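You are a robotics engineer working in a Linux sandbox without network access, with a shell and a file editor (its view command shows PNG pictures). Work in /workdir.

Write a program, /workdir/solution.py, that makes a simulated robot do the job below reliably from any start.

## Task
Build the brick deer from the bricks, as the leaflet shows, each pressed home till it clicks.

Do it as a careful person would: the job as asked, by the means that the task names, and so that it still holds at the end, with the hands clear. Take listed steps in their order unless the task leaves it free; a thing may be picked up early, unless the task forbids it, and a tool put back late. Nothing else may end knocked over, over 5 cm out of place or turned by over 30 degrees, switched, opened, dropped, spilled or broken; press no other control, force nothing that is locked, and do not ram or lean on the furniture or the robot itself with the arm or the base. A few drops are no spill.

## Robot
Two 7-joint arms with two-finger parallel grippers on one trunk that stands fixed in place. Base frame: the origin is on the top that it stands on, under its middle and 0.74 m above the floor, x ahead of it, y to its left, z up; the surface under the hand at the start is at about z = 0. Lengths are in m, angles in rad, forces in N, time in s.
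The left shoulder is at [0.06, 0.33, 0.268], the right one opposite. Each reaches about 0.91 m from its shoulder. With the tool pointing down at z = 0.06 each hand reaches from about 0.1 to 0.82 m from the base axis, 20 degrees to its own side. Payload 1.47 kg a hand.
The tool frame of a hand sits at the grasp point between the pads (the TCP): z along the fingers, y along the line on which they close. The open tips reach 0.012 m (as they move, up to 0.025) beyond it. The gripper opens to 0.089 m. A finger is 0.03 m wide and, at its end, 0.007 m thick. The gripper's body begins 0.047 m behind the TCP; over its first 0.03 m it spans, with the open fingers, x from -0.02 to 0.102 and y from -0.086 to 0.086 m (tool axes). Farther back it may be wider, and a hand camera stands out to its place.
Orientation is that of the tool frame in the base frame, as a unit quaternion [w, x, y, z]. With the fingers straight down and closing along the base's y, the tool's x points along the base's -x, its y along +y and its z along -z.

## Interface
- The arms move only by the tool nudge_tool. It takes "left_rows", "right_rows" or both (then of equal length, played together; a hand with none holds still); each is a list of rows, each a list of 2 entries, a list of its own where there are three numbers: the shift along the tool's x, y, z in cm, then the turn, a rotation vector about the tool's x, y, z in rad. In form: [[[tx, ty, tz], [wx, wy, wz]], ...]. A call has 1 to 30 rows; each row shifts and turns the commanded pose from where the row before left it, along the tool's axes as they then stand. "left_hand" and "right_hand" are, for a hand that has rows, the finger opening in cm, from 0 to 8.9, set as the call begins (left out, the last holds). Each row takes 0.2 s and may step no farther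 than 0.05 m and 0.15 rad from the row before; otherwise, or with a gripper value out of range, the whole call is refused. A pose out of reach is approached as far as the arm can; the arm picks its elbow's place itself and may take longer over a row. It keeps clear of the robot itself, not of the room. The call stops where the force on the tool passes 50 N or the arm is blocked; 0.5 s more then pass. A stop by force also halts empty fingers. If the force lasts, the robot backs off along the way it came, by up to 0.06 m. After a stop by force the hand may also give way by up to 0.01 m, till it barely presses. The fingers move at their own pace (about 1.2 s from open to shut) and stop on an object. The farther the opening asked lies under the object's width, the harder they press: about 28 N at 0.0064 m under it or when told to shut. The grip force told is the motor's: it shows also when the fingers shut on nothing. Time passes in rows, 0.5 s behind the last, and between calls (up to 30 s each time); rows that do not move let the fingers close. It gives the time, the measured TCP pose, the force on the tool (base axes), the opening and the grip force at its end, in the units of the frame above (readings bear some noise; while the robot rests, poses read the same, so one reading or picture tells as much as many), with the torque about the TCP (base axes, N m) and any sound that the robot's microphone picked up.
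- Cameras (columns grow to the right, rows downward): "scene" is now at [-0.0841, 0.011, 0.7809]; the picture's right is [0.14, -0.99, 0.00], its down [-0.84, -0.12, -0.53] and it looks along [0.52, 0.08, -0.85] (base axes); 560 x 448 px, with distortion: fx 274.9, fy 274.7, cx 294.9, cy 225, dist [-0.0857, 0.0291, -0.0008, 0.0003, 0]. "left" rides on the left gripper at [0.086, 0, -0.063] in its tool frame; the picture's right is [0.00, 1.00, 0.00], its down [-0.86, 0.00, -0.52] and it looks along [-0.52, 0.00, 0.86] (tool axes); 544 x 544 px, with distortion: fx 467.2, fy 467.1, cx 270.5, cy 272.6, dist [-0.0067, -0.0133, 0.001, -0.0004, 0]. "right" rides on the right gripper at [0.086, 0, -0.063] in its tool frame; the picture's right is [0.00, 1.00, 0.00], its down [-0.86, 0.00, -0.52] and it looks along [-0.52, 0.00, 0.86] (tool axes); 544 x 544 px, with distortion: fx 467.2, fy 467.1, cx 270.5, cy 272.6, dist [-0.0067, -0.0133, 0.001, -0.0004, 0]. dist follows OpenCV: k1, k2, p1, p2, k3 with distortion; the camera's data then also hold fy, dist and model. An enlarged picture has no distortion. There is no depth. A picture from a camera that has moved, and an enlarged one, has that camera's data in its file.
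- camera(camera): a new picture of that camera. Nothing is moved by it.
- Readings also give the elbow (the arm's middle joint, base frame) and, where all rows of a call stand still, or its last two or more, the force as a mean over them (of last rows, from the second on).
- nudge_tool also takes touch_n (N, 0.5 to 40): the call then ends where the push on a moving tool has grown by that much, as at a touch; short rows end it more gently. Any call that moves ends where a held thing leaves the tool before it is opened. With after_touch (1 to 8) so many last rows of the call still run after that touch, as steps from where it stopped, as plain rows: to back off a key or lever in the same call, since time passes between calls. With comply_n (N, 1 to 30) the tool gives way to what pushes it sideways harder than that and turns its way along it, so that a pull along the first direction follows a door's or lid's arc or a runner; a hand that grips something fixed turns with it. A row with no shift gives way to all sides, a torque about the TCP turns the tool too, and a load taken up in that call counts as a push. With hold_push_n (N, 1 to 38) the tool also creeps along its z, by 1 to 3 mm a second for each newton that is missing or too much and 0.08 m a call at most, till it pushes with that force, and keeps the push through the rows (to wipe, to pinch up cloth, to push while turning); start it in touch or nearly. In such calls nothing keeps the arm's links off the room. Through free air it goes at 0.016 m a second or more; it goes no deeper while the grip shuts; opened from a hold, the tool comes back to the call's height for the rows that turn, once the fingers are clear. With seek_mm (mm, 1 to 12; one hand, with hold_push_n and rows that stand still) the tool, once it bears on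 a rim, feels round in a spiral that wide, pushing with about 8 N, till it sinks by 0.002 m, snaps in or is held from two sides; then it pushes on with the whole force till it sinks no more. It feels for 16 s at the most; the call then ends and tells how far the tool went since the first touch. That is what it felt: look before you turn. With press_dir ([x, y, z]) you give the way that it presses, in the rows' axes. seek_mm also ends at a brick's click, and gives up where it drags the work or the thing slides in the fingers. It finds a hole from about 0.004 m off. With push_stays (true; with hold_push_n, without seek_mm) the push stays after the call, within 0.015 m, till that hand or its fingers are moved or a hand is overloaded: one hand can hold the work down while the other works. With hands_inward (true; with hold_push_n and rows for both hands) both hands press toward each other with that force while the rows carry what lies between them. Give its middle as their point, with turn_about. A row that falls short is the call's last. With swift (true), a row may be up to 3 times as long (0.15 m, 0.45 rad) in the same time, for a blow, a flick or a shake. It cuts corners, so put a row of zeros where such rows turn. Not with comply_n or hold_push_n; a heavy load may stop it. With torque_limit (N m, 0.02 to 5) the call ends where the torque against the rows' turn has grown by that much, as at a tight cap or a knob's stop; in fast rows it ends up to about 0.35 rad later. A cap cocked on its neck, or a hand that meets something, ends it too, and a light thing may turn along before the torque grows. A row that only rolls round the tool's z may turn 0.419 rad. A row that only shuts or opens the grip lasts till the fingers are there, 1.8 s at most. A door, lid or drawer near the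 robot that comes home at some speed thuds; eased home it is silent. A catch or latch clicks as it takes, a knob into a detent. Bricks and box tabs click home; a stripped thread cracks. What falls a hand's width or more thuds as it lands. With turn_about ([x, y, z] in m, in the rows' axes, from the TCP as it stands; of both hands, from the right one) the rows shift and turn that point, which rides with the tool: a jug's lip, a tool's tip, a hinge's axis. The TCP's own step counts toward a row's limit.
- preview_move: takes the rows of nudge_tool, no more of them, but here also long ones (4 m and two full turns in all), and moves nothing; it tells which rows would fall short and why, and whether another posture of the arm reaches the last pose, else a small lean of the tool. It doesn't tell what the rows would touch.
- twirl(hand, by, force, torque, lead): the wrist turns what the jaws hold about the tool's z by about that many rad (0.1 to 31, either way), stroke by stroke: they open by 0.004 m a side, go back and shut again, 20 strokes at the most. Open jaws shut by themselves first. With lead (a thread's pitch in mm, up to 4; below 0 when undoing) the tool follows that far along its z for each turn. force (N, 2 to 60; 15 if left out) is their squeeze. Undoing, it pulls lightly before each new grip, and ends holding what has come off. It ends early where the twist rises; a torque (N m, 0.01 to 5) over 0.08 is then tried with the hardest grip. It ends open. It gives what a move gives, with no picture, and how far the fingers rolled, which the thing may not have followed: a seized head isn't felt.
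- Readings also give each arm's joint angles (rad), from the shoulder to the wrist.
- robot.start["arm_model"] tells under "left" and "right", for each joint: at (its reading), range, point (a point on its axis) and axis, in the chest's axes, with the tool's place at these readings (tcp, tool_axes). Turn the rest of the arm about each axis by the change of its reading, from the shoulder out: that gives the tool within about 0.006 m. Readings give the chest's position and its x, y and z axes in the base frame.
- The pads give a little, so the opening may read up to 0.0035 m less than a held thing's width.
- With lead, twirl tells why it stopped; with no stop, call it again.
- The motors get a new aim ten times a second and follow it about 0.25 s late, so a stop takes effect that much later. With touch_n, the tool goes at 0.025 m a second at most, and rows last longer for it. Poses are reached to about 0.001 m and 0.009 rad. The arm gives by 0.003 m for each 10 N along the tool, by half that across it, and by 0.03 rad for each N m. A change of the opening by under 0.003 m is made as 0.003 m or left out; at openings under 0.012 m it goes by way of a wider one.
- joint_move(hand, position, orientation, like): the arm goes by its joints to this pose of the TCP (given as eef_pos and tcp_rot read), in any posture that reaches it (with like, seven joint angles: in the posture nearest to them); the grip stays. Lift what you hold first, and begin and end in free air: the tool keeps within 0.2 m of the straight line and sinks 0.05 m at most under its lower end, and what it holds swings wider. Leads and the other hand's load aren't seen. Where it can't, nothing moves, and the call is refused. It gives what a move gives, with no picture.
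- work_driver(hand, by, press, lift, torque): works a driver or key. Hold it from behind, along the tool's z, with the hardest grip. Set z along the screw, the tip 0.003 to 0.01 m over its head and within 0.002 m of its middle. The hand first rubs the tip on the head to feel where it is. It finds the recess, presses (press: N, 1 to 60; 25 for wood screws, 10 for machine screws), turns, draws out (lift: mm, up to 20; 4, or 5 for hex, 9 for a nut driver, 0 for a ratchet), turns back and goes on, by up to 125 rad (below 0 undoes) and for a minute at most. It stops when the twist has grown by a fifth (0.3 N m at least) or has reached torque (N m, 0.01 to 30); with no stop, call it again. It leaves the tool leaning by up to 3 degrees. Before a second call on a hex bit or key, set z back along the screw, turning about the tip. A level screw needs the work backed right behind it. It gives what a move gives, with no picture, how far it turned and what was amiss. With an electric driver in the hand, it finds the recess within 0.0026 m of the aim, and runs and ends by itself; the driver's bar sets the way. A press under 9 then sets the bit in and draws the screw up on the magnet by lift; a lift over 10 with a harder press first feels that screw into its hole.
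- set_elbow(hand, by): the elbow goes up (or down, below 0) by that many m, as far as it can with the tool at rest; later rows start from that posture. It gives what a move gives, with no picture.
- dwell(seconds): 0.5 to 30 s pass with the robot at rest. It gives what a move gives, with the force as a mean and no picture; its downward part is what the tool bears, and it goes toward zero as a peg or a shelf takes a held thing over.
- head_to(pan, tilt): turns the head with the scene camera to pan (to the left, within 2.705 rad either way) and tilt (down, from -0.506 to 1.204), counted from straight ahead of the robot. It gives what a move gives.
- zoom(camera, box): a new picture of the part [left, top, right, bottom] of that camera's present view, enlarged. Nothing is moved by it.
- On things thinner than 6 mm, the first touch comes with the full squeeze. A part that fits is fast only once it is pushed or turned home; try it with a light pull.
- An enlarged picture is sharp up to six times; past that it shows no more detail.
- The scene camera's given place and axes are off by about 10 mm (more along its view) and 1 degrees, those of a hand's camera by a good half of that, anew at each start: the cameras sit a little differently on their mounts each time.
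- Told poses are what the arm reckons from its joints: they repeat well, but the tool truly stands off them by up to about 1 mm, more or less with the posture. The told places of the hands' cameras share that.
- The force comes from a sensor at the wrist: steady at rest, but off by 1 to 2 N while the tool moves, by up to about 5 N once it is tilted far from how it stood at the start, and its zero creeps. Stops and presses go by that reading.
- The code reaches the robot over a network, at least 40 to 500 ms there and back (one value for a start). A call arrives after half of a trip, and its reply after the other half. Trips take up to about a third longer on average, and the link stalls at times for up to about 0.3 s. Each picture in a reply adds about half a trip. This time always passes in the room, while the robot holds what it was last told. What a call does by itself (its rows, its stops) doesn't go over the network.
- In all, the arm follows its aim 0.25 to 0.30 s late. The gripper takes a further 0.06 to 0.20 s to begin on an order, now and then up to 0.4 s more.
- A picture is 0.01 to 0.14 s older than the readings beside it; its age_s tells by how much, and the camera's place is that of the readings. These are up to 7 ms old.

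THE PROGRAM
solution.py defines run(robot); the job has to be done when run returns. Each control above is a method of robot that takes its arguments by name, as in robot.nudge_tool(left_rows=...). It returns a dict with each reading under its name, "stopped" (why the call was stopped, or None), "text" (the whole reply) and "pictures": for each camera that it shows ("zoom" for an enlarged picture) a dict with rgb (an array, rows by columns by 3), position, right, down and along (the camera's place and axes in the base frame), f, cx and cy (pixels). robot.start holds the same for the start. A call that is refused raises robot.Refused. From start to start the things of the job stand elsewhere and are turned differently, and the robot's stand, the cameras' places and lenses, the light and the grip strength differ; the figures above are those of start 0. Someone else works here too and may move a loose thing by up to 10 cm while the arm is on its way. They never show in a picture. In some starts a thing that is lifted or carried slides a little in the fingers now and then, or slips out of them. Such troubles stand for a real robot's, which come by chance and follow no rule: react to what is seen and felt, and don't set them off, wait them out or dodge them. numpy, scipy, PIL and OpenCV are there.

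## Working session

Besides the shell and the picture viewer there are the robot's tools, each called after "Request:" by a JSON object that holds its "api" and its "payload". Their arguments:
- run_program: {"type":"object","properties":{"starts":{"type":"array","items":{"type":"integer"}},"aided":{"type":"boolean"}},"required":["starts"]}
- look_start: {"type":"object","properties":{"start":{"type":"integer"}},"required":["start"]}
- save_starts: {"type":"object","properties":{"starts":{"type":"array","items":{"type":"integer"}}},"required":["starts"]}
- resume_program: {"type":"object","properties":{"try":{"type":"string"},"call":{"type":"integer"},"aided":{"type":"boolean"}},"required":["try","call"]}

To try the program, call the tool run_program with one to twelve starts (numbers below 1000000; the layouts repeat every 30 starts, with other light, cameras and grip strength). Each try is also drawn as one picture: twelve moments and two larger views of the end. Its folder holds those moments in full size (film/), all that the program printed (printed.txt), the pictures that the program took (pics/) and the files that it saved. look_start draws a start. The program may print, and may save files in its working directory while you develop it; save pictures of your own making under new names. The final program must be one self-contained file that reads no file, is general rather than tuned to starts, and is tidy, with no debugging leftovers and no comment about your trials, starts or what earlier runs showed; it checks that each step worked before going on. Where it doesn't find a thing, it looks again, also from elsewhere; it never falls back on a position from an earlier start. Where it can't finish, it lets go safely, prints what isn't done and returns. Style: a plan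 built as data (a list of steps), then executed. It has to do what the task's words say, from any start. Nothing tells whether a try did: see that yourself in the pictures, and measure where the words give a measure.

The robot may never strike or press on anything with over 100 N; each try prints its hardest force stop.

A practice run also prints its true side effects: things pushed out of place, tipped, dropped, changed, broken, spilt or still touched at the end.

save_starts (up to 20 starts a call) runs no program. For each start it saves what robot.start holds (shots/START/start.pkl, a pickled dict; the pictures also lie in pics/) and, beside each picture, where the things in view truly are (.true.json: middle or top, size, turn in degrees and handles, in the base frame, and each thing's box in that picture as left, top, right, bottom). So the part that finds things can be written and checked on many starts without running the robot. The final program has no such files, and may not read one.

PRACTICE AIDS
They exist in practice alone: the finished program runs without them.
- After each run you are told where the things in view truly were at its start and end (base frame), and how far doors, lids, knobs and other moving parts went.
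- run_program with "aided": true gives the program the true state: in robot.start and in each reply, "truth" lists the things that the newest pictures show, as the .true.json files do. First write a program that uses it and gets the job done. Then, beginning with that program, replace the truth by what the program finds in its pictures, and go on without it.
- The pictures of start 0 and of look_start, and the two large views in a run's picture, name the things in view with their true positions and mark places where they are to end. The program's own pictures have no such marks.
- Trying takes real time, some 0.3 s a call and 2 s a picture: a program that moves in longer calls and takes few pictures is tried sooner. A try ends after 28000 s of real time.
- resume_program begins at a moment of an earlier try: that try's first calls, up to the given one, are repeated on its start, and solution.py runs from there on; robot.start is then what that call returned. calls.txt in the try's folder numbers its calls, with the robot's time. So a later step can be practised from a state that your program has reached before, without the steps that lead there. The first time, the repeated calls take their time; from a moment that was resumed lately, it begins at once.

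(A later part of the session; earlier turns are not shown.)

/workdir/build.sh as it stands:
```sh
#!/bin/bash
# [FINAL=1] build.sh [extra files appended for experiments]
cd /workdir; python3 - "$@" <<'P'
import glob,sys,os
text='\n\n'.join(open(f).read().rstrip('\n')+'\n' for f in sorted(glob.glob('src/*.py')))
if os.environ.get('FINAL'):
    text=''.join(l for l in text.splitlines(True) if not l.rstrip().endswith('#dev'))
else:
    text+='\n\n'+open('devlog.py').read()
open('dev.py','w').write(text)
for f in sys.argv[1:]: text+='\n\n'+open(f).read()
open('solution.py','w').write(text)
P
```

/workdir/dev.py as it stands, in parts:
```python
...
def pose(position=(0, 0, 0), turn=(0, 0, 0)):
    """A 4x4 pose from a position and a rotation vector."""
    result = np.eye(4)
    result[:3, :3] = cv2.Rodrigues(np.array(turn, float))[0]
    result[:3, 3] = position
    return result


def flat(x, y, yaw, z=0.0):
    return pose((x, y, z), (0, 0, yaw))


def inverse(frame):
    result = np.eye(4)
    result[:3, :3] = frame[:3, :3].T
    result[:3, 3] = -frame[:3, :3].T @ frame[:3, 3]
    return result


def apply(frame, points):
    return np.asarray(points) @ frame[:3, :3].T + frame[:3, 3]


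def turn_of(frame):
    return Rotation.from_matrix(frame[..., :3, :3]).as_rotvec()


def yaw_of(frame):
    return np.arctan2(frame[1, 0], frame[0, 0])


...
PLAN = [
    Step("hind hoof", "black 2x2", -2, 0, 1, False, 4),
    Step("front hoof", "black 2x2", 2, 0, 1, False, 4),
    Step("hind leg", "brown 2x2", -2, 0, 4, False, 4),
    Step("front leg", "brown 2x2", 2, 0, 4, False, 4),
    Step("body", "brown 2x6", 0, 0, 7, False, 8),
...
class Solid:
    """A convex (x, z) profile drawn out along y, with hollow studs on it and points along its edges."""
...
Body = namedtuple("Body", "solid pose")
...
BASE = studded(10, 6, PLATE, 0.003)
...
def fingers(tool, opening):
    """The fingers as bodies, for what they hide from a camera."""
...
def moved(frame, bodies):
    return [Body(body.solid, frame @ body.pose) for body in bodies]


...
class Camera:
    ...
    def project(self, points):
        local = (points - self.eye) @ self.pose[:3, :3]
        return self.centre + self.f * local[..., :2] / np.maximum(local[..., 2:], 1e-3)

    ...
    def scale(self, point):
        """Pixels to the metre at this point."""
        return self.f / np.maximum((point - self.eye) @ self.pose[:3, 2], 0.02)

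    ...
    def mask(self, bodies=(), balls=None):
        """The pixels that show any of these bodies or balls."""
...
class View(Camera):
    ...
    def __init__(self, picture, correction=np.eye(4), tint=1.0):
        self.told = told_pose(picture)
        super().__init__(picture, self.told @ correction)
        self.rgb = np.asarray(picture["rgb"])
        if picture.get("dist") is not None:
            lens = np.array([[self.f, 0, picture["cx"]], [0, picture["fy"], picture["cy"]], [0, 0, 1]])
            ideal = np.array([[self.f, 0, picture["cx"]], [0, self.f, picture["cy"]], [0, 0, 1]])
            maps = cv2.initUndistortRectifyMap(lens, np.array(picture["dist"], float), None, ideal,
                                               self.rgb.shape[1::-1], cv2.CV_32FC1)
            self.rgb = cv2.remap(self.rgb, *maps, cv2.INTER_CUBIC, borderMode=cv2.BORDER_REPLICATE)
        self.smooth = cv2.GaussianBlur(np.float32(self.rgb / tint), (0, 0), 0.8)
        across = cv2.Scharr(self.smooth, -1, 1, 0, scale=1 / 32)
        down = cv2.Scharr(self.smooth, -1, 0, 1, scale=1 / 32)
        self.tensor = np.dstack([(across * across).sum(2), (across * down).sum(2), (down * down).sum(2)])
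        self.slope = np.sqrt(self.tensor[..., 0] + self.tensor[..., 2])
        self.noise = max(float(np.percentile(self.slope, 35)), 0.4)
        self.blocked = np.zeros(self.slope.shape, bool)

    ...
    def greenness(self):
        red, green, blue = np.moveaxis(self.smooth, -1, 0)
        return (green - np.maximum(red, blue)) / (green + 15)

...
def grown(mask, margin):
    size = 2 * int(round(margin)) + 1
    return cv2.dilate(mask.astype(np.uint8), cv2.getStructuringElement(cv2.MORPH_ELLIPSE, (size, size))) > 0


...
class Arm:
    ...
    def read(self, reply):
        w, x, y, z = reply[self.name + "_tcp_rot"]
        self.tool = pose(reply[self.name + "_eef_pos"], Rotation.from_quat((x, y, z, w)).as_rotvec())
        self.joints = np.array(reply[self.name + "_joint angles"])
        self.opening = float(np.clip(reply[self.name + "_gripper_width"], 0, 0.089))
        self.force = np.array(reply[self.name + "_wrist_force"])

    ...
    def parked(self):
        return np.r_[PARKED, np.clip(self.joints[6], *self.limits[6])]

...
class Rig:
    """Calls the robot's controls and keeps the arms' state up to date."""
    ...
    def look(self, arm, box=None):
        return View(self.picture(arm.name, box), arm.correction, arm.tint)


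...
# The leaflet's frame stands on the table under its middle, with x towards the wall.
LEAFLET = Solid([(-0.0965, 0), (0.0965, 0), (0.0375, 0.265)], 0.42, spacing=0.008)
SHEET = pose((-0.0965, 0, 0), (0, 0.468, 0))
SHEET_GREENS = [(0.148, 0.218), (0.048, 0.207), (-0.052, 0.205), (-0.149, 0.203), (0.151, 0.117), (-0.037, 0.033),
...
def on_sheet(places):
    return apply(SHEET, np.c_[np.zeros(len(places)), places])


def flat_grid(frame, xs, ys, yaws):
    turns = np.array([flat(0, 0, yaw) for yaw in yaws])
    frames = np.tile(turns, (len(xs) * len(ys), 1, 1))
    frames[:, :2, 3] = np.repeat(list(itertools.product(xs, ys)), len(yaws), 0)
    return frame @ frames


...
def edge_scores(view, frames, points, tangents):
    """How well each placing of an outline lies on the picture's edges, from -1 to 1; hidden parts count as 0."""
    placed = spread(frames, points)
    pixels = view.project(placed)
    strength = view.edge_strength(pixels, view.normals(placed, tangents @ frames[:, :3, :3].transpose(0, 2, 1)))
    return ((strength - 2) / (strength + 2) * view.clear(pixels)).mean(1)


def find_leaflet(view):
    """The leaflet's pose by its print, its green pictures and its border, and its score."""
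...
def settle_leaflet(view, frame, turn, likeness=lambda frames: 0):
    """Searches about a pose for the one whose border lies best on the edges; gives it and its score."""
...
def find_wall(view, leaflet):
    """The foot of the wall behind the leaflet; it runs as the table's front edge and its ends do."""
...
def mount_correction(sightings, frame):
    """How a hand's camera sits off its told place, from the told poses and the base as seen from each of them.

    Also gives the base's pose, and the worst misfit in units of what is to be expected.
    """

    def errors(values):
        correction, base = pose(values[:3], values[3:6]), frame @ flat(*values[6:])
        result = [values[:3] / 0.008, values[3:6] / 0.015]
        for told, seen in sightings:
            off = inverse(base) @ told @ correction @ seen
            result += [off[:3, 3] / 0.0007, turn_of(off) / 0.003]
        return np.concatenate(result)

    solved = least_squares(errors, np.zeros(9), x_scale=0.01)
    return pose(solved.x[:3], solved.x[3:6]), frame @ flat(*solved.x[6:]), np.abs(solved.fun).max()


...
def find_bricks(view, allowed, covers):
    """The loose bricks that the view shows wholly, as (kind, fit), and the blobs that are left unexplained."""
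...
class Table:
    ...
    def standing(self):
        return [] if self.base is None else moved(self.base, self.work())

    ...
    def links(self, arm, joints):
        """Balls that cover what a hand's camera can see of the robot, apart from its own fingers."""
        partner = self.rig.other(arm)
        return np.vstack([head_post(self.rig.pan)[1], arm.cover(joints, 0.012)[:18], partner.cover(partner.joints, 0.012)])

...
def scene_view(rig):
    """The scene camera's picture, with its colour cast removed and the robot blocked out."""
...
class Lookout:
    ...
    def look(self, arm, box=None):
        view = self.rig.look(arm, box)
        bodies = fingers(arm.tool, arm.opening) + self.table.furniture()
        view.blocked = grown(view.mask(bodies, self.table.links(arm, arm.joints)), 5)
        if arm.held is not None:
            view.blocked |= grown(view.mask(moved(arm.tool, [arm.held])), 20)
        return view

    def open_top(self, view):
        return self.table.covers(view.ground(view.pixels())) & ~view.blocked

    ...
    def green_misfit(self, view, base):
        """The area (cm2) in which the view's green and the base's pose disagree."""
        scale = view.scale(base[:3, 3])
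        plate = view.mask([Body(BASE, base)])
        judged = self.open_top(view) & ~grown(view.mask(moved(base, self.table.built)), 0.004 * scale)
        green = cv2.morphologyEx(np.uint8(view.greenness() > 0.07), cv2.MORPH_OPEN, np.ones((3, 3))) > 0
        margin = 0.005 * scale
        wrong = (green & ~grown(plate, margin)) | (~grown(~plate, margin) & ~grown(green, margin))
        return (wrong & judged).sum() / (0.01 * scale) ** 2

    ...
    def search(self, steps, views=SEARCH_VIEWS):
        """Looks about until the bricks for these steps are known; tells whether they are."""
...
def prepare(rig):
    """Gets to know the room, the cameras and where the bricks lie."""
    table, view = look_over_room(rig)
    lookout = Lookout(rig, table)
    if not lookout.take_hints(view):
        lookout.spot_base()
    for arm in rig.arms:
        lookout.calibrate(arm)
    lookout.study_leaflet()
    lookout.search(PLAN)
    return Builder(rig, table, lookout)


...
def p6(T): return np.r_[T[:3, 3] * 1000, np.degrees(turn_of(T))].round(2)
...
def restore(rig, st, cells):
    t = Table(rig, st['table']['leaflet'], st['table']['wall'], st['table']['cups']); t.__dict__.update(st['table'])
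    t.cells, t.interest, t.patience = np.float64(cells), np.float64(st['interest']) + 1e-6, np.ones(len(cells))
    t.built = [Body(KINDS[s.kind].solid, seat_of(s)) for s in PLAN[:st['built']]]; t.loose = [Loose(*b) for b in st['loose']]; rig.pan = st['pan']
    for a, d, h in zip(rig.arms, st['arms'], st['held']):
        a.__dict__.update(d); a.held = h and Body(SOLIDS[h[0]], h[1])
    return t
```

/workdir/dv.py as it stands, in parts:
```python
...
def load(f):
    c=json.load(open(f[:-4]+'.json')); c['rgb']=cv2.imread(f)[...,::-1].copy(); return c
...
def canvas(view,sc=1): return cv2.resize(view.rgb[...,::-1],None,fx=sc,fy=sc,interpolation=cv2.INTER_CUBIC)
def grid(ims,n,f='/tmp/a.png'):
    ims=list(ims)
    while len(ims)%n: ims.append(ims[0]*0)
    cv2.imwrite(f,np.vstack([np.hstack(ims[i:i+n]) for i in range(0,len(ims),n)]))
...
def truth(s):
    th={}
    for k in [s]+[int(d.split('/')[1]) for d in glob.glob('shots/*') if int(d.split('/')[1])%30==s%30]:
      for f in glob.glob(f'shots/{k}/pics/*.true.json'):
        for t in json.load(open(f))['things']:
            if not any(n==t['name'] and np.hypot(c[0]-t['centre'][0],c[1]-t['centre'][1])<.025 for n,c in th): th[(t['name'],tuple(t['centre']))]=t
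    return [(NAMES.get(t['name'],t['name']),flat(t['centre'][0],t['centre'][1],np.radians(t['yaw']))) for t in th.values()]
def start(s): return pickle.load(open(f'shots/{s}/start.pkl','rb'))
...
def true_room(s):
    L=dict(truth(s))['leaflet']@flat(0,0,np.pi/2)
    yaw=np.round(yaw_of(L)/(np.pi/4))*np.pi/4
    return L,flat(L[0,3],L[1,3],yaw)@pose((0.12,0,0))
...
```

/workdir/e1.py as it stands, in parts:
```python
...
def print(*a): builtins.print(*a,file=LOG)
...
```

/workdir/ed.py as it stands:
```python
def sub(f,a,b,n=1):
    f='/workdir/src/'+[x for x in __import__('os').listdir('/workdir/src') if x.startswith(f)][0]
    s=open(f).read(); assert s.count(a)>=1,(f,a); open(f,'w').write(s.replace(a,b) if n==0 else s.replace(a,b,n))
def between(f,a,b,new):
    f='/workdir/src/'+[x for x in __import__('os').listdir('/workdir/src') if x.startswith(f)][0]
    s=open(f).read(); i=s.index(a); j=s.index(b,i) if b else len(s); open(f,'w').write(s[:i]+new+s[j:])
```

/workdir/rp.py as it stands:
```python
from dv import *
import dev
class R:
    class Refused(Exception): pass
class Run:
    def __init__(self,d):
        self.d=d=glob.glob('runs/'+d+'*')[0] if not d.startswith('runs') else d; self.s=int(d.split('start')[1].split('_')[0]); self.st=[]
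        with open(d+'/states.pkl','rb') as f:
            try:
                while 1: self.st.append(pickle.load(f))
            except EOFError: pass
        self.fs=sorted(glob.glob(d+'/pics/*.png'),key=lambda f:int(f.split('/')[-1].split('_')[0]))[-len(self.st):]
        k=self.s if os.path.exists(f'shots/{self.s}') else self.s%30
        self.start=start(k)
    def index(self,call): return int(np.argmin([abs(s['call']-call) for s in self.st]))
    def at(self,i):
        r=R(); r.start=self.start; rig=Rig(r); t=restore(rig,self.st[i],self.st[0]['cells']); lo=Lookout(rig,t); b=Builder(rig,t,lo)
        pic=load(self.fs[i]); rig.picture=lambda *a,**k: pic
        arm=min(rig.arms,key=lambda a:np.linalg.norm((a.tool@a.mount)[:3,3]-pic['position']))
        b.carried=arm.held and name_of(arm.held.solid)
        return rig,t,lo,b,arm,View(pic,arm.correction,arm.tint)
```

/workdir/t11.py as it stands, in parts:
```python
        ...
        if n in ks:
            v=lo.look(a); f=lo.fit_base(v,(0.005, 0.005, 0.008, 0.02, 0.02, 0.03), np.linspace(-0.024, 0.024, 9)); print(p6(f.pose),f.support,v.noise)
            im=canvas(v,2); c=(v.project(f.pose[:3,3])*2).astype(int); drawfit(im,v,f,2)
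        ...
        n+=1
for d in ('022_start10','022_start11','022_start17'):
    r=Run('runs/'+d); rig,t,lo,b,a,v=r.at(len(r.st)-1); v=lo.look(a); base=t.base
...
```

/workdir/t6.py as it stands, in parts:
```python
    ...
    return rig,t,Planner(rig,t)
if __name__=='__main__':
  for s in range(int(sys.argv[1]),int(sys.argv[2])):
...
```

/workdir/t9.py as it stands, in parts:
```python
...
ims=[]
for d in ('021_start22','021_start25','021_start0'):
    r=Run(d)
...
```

View /tmp/a.png

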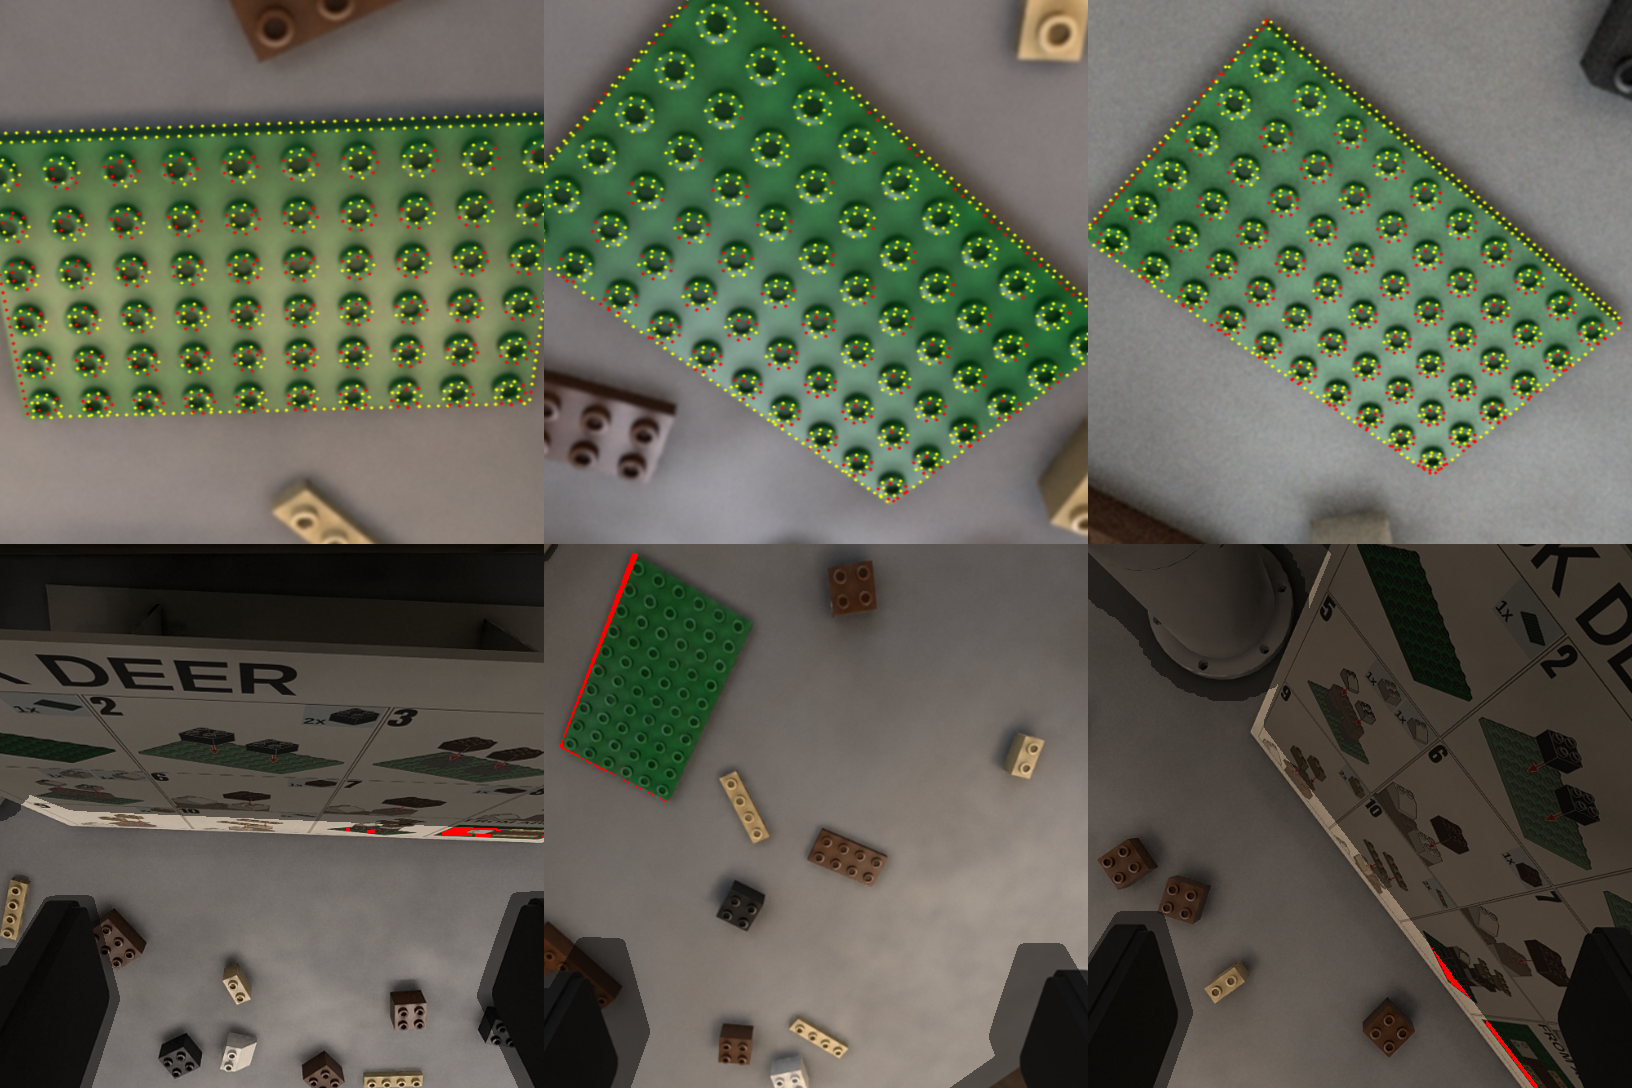

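```bash
cd /workdir && cat > t12.py <<'E'
from rp import *
import dev
dev.log=lambda *a:None
d='022_start11'; r=Run('runs/'+d); T=truth(11)
print(open(r.d+'/calls.txt').read().split('\n')[-12:])
for i in range(len(r.st)-5,len(r.st)):
    rig,t,lo,b,a,v=r.at(i); v=lo.look(a); pic=load(r.fs[i])
    print(r.fs[i][-14:],a.name,'age',pic.get('age_s'),'f',pic['f'],pic['fy'],pic['dist'],'eye',v.eye,'told vs tool',p6(inverse(a.tool@a.mount)@v.told))
    found,left=find_bricks(v,lo.open_top(v)&~grown(v.mask(t.standing()),12),t.standing())
    for k,f in found:
        tr=min((p for n,p in T if n==k),key=lambda p:np.linalg.norm(p[:3,3]-f.pose[:3,3]))
        print('    ',k,v.project(f.pose[:3,3]).round(),'px err',(v.project(f.pose[:3,3])-v.project(tr[:3,3])).round(1),((f.pose-tr)[:2,3]*1000).round(1))
E
python3 t12.py; grep -h "leaflet" runs/022_start{10,17,11,22,29}/log.txt; python3 - <<'E'
from dv import *
for s in (10,17,11,22,29): print(s,p6(true_room(s)[0]))
E
```

```text
['30 51.4 s camera', '31 54.6 s joint_move', '32 54.7 s camera', '33 58.8 s joint_move', '34 58.9 s camera', '35 62.6 s joint_move', '36 64.2 s joint_move', '37 64.2 s camera', '38 66.8 s joint_move', '39 69.4 s joint_move', '40 69.5 s camera', '']
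s/036_left.png left age 0.051 f 467.2 467.1 [-0.0067, -0.0133, 0.001, -0.0004, 0] eye [0.7533 0.1064 0.4217] told vs tool [ 0.86  0.13 -0.13  0.03  0.1  -0.03]
     beige 1x2 [118. 409.] px err [-3.2  9.7] [-8.8  2.8]
     brown 2x2 [281. 238.] px err [-1.   1.7] [-1.6  0.9]
     black 2x2 [399. 265.] px err [4.3 0.7] [-0.6 -3.8]
     brown 2x2 [238. 471.] px err [ 2.2 10.1] [-9.  -2.1]
     white 2x2 [159. 480.] px err [-1.1 11.9] [-10.7   0.8]
     brown 2x3 [484. 245.] px err [ 5.9 -1.9] [ 1.8 -5.3]
s/039_left.png left age 0.037 f 467.2 467.1 [-0.0067, -0.0133, 0.001, -0.0004, 0] eye [ 0.4946 -0.1256  0.3953] told vs tool [ 0.82 -0.43  0.4   0.03  0.09 -0.04]
     beige 1x2 [313. 490.] px err [4.5 7.9] [-11.1   3.7]
     beige 1x4 plate [270. 281.] px err [0.5 2.5] [-2.1  1.4]
     black 2x2 [166. 273.] px err [-2.1  4.1] [-1.3  4.3]
     brown 2x2 [449. 369.] px err [7.6 2.7] [-7.3 -3.4]
     brown 2x4 plate [220. 369.] px err [1.5 5.8] [-5.4  3.5]
s/041_left.png left age 0.043 f 467.2 467.1 [-0.0067, -0.0133, 0.001, -0.0004, 0] eye [ 0.631  -0.0836  0.4217] told vs tool [ 0.71 -0.27  0.36  0.03 -0.07  0.04]
     black 2x2 [119. 374.] px err [-3.8  8.6] [3.3 7.7]
     white slope [132. 161.] px err [-5.8  3.4] [5.2 3.1]
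     brown 2x3 [101. 289.] px err [-4.8  6.4] [4.3 5.8]
     brown 2x6 [274. 340.] px err [0.5 7.1] [-0.5  6.4]
/045_right.png right age 0.043 f 467.2 467.1 [-0.0067, -0.0133, 0.001, -0.0004, 0] eye [ 0.3384 -0.1633  0.4245] told vs tool [-1.42 -0.03 -0.94 -0.05 -0.07  0.07]
     beige 1x4 plate [209. 427.] px err [-1.8  2. ] [1.6 1.8]
     brown 2x2 [408. 368.] px err [-0.9  1.3] [0.8 1.2]
s/049_left.png left age 0.028 f 467.2 467.1 [-0.0067, -0.0133, 0.001, -0.0004, 0] eye [ 0.2652 -0.0674  0.3958] told vs tool [ 0.22 -0.36 -0.04 -0.02  0.02  0.  ]
     beige 1x4 plate [274. 489.] px err [2.8 9. ] [ 6.3 10.7]
     beige 1x2 [474. 209.] px err [ 4.  -1.3] [-3.1  1.4]
     beige 1x4 plate [201. 261.] px err [-3.7  4.2] [5.2 0.4]
     brown 2x2 [193. 492.] px err [ 0.9 10.7] [ 9.8 10.4]
     black 2x2 [198. 356.] px err [-1.5  7.5] [6.9 4.5]
     brown 2x2 [307.  47.] px err [-3.4 -4.8] [-0.4 -4.3]
     brown 2x4 plate [301. 311.] px err [-0.8  2.9] [2.5 1.6]
leaflet [377.07 354.24   0.     0.     0.    87.56] 1.519873107771839
leaflet [379.13 367.69   0.     0.     0.    87.06] 0.558862274045851
leaflet [386.06 347.17   0.     0.     0.    83.77] 1.095400689998122
leaflet [380.1  354.63   0.     0.     0.    82.14] 0.45741314826493473
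leaflet [ 486.32 -339.98    0.      0.      0.    -89.77] 1.3981644474400938
leaflet [ 481.14 -355.19    0.      0.      0.    -88.46] 0.42049859506813037
leaflet [504.22 -27.85   0.     0.     0.   -45.44] 1.3848493744404047
leaflet [504.58 -38.86   0.     0.     0.   -46.58] 0.304614281148013
leaflet [ 606.05 -375.98    0.      0.      0.    -89.03] 1.2084719275081168
leaflet [ 593.29 -376.92    0.     -0.     -0.    -91.32] 0.4655222983679013
10 [377. 353.   0.   0.   0.  87.]
17 [376. 340.   0.   0.   0.  83.]
11 [ 484. -350.    0.   -0.   -0.  -90.]
22 [517. -33.   0.   0.   0. -46.]
29 [ 585. -359.    0.   -0.   -0.  -91.]
```

```bash
cd /workdir && python3 - <<'E'
from dv import *
for s in (0,1,8,11,22,25,30,41):
    st=start(s); print(s,[(n,p['f'],p['fy'],p['cx'],p['cy'],p['dist'][:2]) for n,p in st['pictures'].items()])
print(load('runs/022_start11/pics/036_left.png').keys())
print({k:v for k,v in json.load(open('runs/022_start11/pics/036_left.json')).items()})
E
```

```text
0 [('scene', 274.9, 274.7, 294.9, 225.0, array([-0.0857,  0.0291])), ('right', 467.2, 467.1, 270.5, 272.6, array([-0.0067, -0.0133])), ('left', 467.2, 467.1, 270.5, 272.6, array([-0.0067, -0.0133]))]
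1 [('scene', 244.0, 243.8, 294.9, 225.0, array([-0.0857,  0.0291])), ('right', 467.2, 467.1, 270.5, 272.6, array([-0.0067, -0.0133])), ('left', 467.2, 467.1, 270.5, 272.6, array([-0.0067, -0.0133]))]
8 [('scene', 313.4, 313.2, 294.9, 225.0, array([-0.0857,  0.0291])), ('right', 467.2, 467.1, 270.5, 272.6, array([-0.0067, -0.0133])), ('left', 467.2, 467.1, 270.5, 272.6, array([-0.0067, -0.0133]))]
11 [('scene', 281.2, 280.9, 294.9, 225.0, array([-0.0857,  0.0291])), ('right', 467.2, 467.1, 270.5, 272.6, array([-0.0067, -0.0133])), ('left', 467.2, 467.1, 270.5, 272.6, array([-0.0067, -0.0133]))]
22 [('scene', 256.9, 256.7, 294.9, 225.0, array([-0.0857,  0.0291])), ('right', 467.2, 467.1, 270.5, 272.6, array([-0.0067, -0.0133])), ('left', 467.2, 467.1, 270.5, 272.6, array([-0.0067, -0.0133]))]
25 [('scene', 236.7, 236.5, 294.9, 225.0, array([-0.0857,  0.0291])), ('right', 467.2, 467.1, 270.5, 272.6, array([-0.0067, -0.0133])), ('left', 467.2, 467.1, 270.5, 272.6, array([-0.0067, -0.0133]))]
30 [('scene', 307.6, 307.3, 294.9, 225.0, array([-0.0857,  0.0291])), ('right', 467.2, 467.1, 270.5, 272.6, array([-0.0067, -0.0133])), ('left', 467.2, 467.1, 270.5, 272.6, array([-0.0067, -0.0133]))]
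41 [('scene', 281.3, 281.1, 294.9, 225.0, array([-0.0857,  0.0291])), ('right', 467.2, 467.1, 270.5, 272.6, array([-0.0067, -0.0133])), ('left', 467.2, 467.1, 270.5, 272.6, array([-0.0067, -0.0133]))]
dict_keys(['position', 'right', 'down', 'along', 'f', 'cx', 'cy', 'fy', 'dist', 'model', 'age_s', 'rgb'])
{'position': [0.748, 0.1057, 0.4198], 'right': [0.0033, -1.0, -0.0015], 'down': [-1.0, -0.0033, 0.0018], 'along': [-0.0018, 0.0015, -1.0], 'f': 467.2, 'cx': 270.5, 'cy': 272.6, 'fy': 467.1, 'dist': [-0.0067, -0.0133, 0.001, -0.0004, 0], 'model': 'radial', 'age_s': 0.051}
```

```bash
cd /workdir && cat > t13.py <<'E'
from rp import *
import dev
dev.log=lambda *a:None
ims=[]
for s in (10,17,29):
    r=Run(f'runs/022_start{s}')
    i=[k for k in range(1,len(r.st)) if np.abs(r.st[k]['table']['leaflet']-r.st[k-1]['table']['leaflet']).max()>0][0]-1
    rig,t,lo,b,a,v=r.at(i); im=canvas(v)
    for L,col in ((true_room(s)[0],(0,255,0)),(r.st[i+1]['table']['leaflet'],(0,0,255))):
        for u in v.project(apply(L,LEAFLET.points)): cv2.circle(im,(int(u[0]),int(u[1])),1,col,-1)
    ims.append(im)
grid(ims,3)
E
python3 t13.py
```

```text
(no output)
```

View /tmp/a.png

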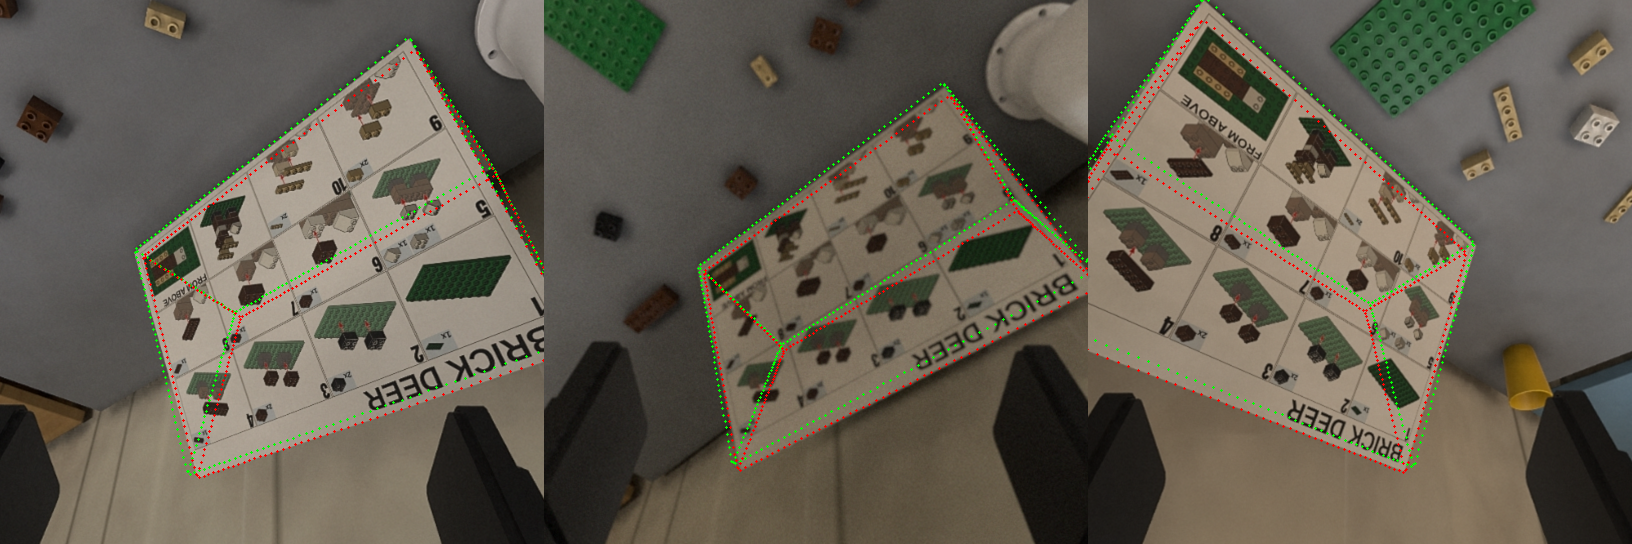

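```bash
cd /workdir && cat > t13.py <<'E'
from rp import *
import dev
dev.log=lambda *a:None
V=[]
for d in ('022_start10','022_start17','022_start29','022_start22','021_start0','021_start25','021_start22'):
    r=Run('runs/'+d)
    i=[k for k in range(1,len(r.st)) if np.abs(r.st[k]['table']['leaflet']-r.st[k-1]['table']['leaflet']).max()>0][0]-1
    rig,t,lo,b,a,v=r.at(i); v.blocked=grown(v.mask(fingers(a.tool,a.opening),t.links(a,a.joints)),5)
    V.append((d,v,true_room(r.s)[0],t.leaflet))
if __name__=='__main__':
  ys=np.linspace(-.18,.18,40)
  for d,v,L,_ in V:
    out=[]
    for name,x0,z in (('bottom',-.0965,0.002),('top',.0375,.265)):
        xs=x0+np.arange(-.015,.0151,.001); best=[]
        for x in xs:
            fr=flat_grid(L,[0],[0],np.radians([-.6,-.3,0,.3,.6]))
            best.append(edge_scores(v,fr,np.c_[0*ys+x,ys,0*ys+z],np.tile((0,1.,0),(40,1))).max())
        best=np.array(best); pk=[i for i in range(1,30) if best[i]>=best[i-1] and best[i]>best[i+1] and best[i]>0.1]
        out.append((name,[(round(xs[i]*1000,1),round(best[i],2)) for i in pk]))
    pts=on_sheet([(0,h) for h in np.linspace(.03,.27,30)])
    for side in (-1,1):
        w=np.arange(.19,.225,.001); best=np.array([edge_scores(v,L[None],pts+(0,side*k,0),np.tile(SHEET[:3,2],(30,1)))[0] for k in w])
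        out.append([(round(w[i]*1000),round(best[i],2)) for i in range(1,len(w)-1) if best[i]>=best[i-1] and best[i]>best[i+1] and best[i]>0.1])
    print(d[4:],apply(inverse(L),v.eye).round(2),str(out).replace('np.float64','').replace('np.float32',''))
E
python3 t13.py
```

```text
Traceback (most recent call last):
  File "/workdir/t13.py", line 7, in <module>
    i=[k for k in range(1,len(r.st)) if np.abs(r.st[k]['table']['leaflet']-r.st[k-1]['table']['leaflet']).max()>0][0]-1
      ~~~~~~~~~~~~~~~~~~~~~~~~~~~~~~~~~~~~~~~~~~~~~~~~~~~~~~~~~~~~~~~~~~~~~~~~~~~~~~~~~~~~~~~~~~~~~~~~~~~~~~~~~~~~^^^
IndexError: list index out of range
```

```bash
cd /workdir && sed -i "s/    i=\[k for k in range(1,len(r.st)) if np.abs(r.st\[k\]\['table'\]\['leaflet'\]-r.st\[k-1\]\['table'\]\['leaflet'\]).max()>0\]\[0\]-1/    ks=[k for k in range(1,len(r.st)) if np.abs(r.st[k]['table']['leaflet']-r.st[k-1]['table']['leaflet']).max()>0]\n    if not ks: print(d,'unchanged'); continue\n    i=ks[0]-1/" t13.py && python3 t13.py; grep -h leaflet runs/021_start2*/log.txt
```

```text
021_start22 unchanged
start10 [-0.32  0.23  0.45] [('bottom', [((-96.5), (0.93)), ((-90.5), (0.69))]), ('top', [((51.5), (0.83))]), [(201, (0.7))], [(201, (0.75)), (209, (0.8))]]
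start17 [-0.27  0.15  0.6 ] [('bottom', [((-95.5), (0.81)), ((-86.5), (0.25))]), ('top', []), [(196, (0.15)), (206, (0.65))], [(198, (0.17)), (206, (0.79))]]
start29 [-0.29 -0.22  0.45] [('bottom', [((-95.5), (0.93)), ((-90.5), (0.72))]), ('top', []), [(201, (0.57)), (210, (0.6))], [(193, (0.14)), (198, (0.63)), (201, (0.67))]]
start22 [-0.07 -0.01  0.6 ] [('bottom', [((-95.5), (0.92))]), ('top', [((32.5), (0.74))]), [(195, (0.61)), (203, (0.51))], [(199, (0.48)), (202, (0.48))]]
start0 [-0.4   0.    0.45] [('bottom', [((-92.5), (0.89)), ((-85.5), (0.62)), ((-83.5), (0.57))]), ('top', []), [(199, (0.52)), (209, (0.68))], [(196, (0.34)), (206, (0.45))]]
start25 [-0.38  0.    0.45] [('bottom', [((-93.5), (0.93)), ((-87.5), (0.57))]), ('top', []), [(197, (0.59)), (206, (0.69))], [(198, (0.56)), (207, (0.69))]]
leaflet [504.22 -27.85   0.     0.     0.   -45.44] 1.3889899605060179
leaflet [508.92 -34.7    0.     0.     0.   -47.56] 0.2771851454178948
leaflet [694.71  31.52   0.     0.     0.     0.74] 1.4151365159817542
leaflet [681.21  31.28   0.     0.     0.    -1.39] 0.5313157452150369
```

```bash
cd /workdir && cat > t14.py <<'E'
from t13 import *
ys=np.linspace(-.18,.18,40)
for d,v,L,_ in V:
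    xs=np.arange(.02,.08,.001); fr=flat_grid(L,[0],[0],np.radians([-.6,-.3,0,.3,.6]))
    best=np.array([edge_scores(v,fr,np.c_[0*ys+x,ys,0*ys+.265],np.tile((0,1.,0),(40,1))).max() for x in xs])
    print(d[4:],apply(inverse(L),v.eye).round(2),[(float(round(xs[i]*1000,1)),float(round(float(best[i]),2))) for i in range(1,len(xs)-1) if best[i]>=best[i-1] and best[i]>best[i+1] and best[i]>0.2])
E
python3 t14.py
```

```text
021_start22 unchanged
start10 [-0.32  0.23  0.45] [(52.0, 0.83)]
start17 [-0.27  0.15  0.6 ] [(53.0, 0.79)]
start29 [-0.29 -0.22  0.45] [(54.0, 0.79)]
start22 [-0.07 -0.01  0.6 ] [(33.0, 0.75), (58.0, 0.75), (75.0, 0.3)]
start0 [-0.4   0.    0.45] [(57.0, 0.68)]
start25 [-0.38  0.    0.45] [(56.0, 0.79)]
```

```bash
cd /workdir && cat > t15.py <<'E'
from rp import *
import dev
dev.log=lambda *a:None
def err(L,s): return p6(inverse(true_room(s)[0])@L)[[0,1,5]].round(0)
for d in sorted(glob.glob('runs/017*')+glob.glob('runs/022*')+glob.glob('runs/021_start0')):
    s=int(d.split('start')[1]); st=start(s); fs=[f for f in sorted(glob.glob(d+'/pics/*scene.png')) if '/000_' not in f]
    r=R(); r.start=st; rig=Rig(r)
    for a in rig.arms: a.joints=a.parked()
    pic=load(fs[0]); rig.picture=lambda *a: pic
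    v=scene_view(rig); L,sc=find_leaflet(v); out=f'{d[5:]} {err(L,s)} {sc:.2f} wall {np.degrees(yaw_of(inverse(true_room(s)[1])@find_wall(v,L))):.1f}'
    if os.path.exists(d+'/states.pkl'):
        r=Run(d); ks=[k for k in range(1,len(r.st)) if np.abs(r.st[k]['table']['leaflet']-r.st[k-1]['table']['leaflet']).max()>0]
        if ks:
            rig,t,lo,b,a,v=r.at(ks[0]-1); v.blocked=grown(v.mask(fingers(a.tool,a.opening),t.links(a,a.joints)),5)
            L2,sc=settle_leaflet(v,L,.08); out+=f' -> {err(L2,s)} {sc:.2f}'
    print(out)
E
python3 t15.py > /tmp/old.txt; python3 - <<'E'
from ed import *
sub('50',"Solid([(-0.0965, 0), (0.0965, 0), (0.0375, 0.265)], 0.42,","Solid([(-0.0945, 0), (0.0965, 0), (0.055, 0.263)], 0.416,")
sub('50',"pose((-0.0965, 0, 0), (0, 0.468, 0))","pose((-0.0945, 0, 0), (0, 0.5169, 0))")
E
./build.sh; python3 t15.py > /tmp/new.txt; paste /tmp/old.txt /tmp/new.txt | column -t -s$'\t'
```

```text
bash: column: command not found
```

```bash
cd /workdir && paste -d'|' /tmp/old.txt <(cut -d' ' -f2- /tmp/new.txt)
```

```text
017_start1 [  6. -24.  -0.] 1.54 wall 0.2|[ -5. -24.   0.] 1.61 wall -0.0
017_start11 [-10.   2.   0.] 1.40 wall 1.2|[-19.   4.   1.] 1.58 wall 1.0
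017_start22 [-13.  -6.   1.] 1.38 wall 0.1|[-22.  -6.   0.] 1.72 wall 0.2
017_start25 [32.  8.  1.] 1.42 wall 0.2|[19.  7.  0.] 1.48 wall 0.0
017_start29 [17. 21.  2.] 1.21 wall 0.5|[ 4. 19.  2.] 1.56 wall 0.5
017_start39 [-19. -17.  -1.] 1.21 wall -0.6|[ -7. -30.  -4.] 1.16 wall -0.5
017_start51 [-14.  20.   1.] 1.68 wall 1.2|[-21.  20.   1.] 1.78 wall 1.7
017_start8 [  8. -15.  -1.] 1.17 wall 0.2|[ 10. -10.   2.] 1.33 wall 0.1
021_start0 [ 4. 18.  1.] 1.12 wall 0.0 -> [ 5. -1. -1.] 0.46|[-9. 15.  0.] 1.66 wall 0.4 -> [ 4.  3. -0.] 0.73
022_start1 [  6. -24.  -0.] 1.54 wall 0.2|[ -5. -24.   0.] 1.61 wall -0.0
022_start10 [ 1. -0.  1.] 1.52 wall -0.9 -> [15. -1.  0.] 0.56|[-9. -4. -0.] 1.79 wall -0.7 -> [ 0. -7. -0.] 0.84
022_start11 [-10.   2.   0.] 1.40 wall 1.2 -> [ 5. -3.  2.] 0.42|[-19.   4.   1.] 1.58 wall 1.0 -> [5. 0. 1.] 0.40
022_start17 [ 8. -9.  1.] 1.10 wall -0.2 -> [15. -2. -1.] 0.46|[  9. -20.   1.] 1.39 wall -0.1 -> [-1. -2. -1.] 0.78
022_start22 [-13.  -6.   1.] 1.38 wall 0.1 -> [ -4. -13.  -1.] 0.30|[-22.  -6.   0.] 1.72 wall 0.2 -> [ 1.  4. -1.] 0.75
022_start25 [32.  8.  1.] 1.42 wall 0.2|[18.  7.  0.] 1.48 wall 0.0
022_start29 [17. 21.  2.] 1.21 wall 0.5 -> [18.  9. -0.] 0.47|[ 4. 19.  2.] 1.56 wall 0.5 -> [2. 7. 0.] 0.85
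022_start8 [  8. -15.  -1.] 1.17 wall 0.2|[ 10. -10.   2.] 1.33 wall 0.1
```

```bash
cd /workdir && python3 - <<'E'
from ed import *
between('50',"    def errors(values):","    return pose(solved",'''    def errors(values):
        correction, base = pose(values[:3], values[3:6]), frame @ flat(*values[6:])
        result = [values[:3] / (0.007, 0.007, 0.012), values[3:6] / 0.012]
        for told, seen in sightings:
            off = inverse(base) @ told @ correction @ seen
            result += [off[:3, 3] / 0.001, turn_of(off) / 0.005]
        return np.concatenate(result)

    solved = least_squares(errors, np.zeros(9), x_scale=0.01)
''')
sub('50',"np.abs(solved.fun).max()","np.abs(solved.fun[6:]).max()")
sub('65',"np.linspace(-0.024, 0.024, 9)","np.linspace(-0.036, 0.036, 13)")
between('65',"        scale = view.scale(base[:3, 3])\n        plate","        wrong =",'''        scale = view.scale(base[:3, 3])
        margin = 0.004 * scale + 0.008 * view.f
        plate = view.mask([Body(BASE, base)])
        judged = self.open_top(view) & ~grown(view.mask(moved(base, self.table.built)), margin)
        judged &= ~view.mask([Body(LEAFLET, self.table.leaflet @ pose((-0.025, y, 0))) for y in (-0.025, 0.025)])
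        green = cv2.morphologyEx(np.uint8(view.greenness() > 0.07), cv2.MORPH_OPEN, np.ones((3, 3))) > 0
''')
sub('80',"    lookout.search(PLAN)\n","")
sub('80','"""Gets to know the room, the cameras and where the bricks lie."""','"""Gets to know the room and the cameras."""')
E
./build.sh; grep -n "STEP tail" -A22 runs/022_start22/log.txt | head -30 | cut -c1-170; ls runs/022_start22/pics | tail -5;  python3 - <<'E'
from rp import *
r=Run('runs/022_start22'); ims=[]
for i in range(len(r.st)-3,len(r.st)):
    rig,t,lo,b,a,v=r.at(i); im=canvas(v)
    for br in t.loose:
        if br.kind=='white slope':
            print(i,p6(br.pose))
    u=v.project(np.array([0.447, 0.102, 0.01])); print(u,v.eye); ims.append(im)
c=v.project(np.array([0.447, 0.102, 0.01])); ims[0]=cv2.resize(cv2.getRectSubPix(ims[-1],(136,136),(float(c[0]),float(c[1]))),(544,544),interpolation=cv2.INTER_CUBIC)
grid(ims,3)
E
```

```text
209:STEP tail call 232
210- take white slope left [677.86 265.55   0.02  -0.    -0.    20.7 ] 0.0 0.032 0.21
211-  travel right 1 0.02 [0.05 0.05]
212-  travel left 1 0.03 [0.05 0.05]
213-  survey left 2 0 known 9 green 0.0
214-  moved by [-0.13  0.38  0.05] from survey [0.15 2.02 0.28]
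215-  gripped 0.0317 [-0.24  0.03 -0.29 -0.4   0.26 -0.12] [0.3 0.1 0.2]
216-   HEARD 245 joint_move stopped (left hand): the held thing left the tool; the commanded pose is now the measured one ['heard: thud']
217-SETBACK the left arm was stopped: stopped (left hand): the held thing left the tool; the commanded pose is now the measured one
218:STEP tail call 245
219-  LOST at [422.   127.   183.   157.21 -87.42   0.54] 0.0
220-  travel left 1 0.01 [0.05 0.05]
221-  survey left 3 4 known 9 green 0.0
222-SETBACK no hand can reach the white slope
223:STEP tail call 248
224-SETBACK no hand can reach the white slope
225:STEP tail call 248
226-SETBACK no hand can reach the white slope
227:STEP tail call 248
228-SETBACK no hand can reach the white slope
229:STEP tail call 248
230-SETBACK no hand can reach the white slope
231:STEP tail call 248
232-SETBACK no hand can reach the white slope
233:STEP tail call 248
234-SETBACK no hand can reach the white slope
235:STEP tail call 248
236-SETBACK no hand can reach the white slope
237:STEP tail call 248
238-SETBACK no hand can reach the white slope
276_left.png
279_zoom.json
279_zoom.png
287_left.json
287_left.png
52 [677.86 265.55   0.02  -0.    -0.    20.7 ]
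[ -488.0796 -2307.0538] [0.5972 0.2377 0.1758]
53 [677.3  267.1    0.18   0.     0.    21.03]
[ -54253.6344 -161031.3696] [0.5966 0.2391 0.1152]
[291.3303 124.5544] [0.4671 0.1035 0.3909]
```

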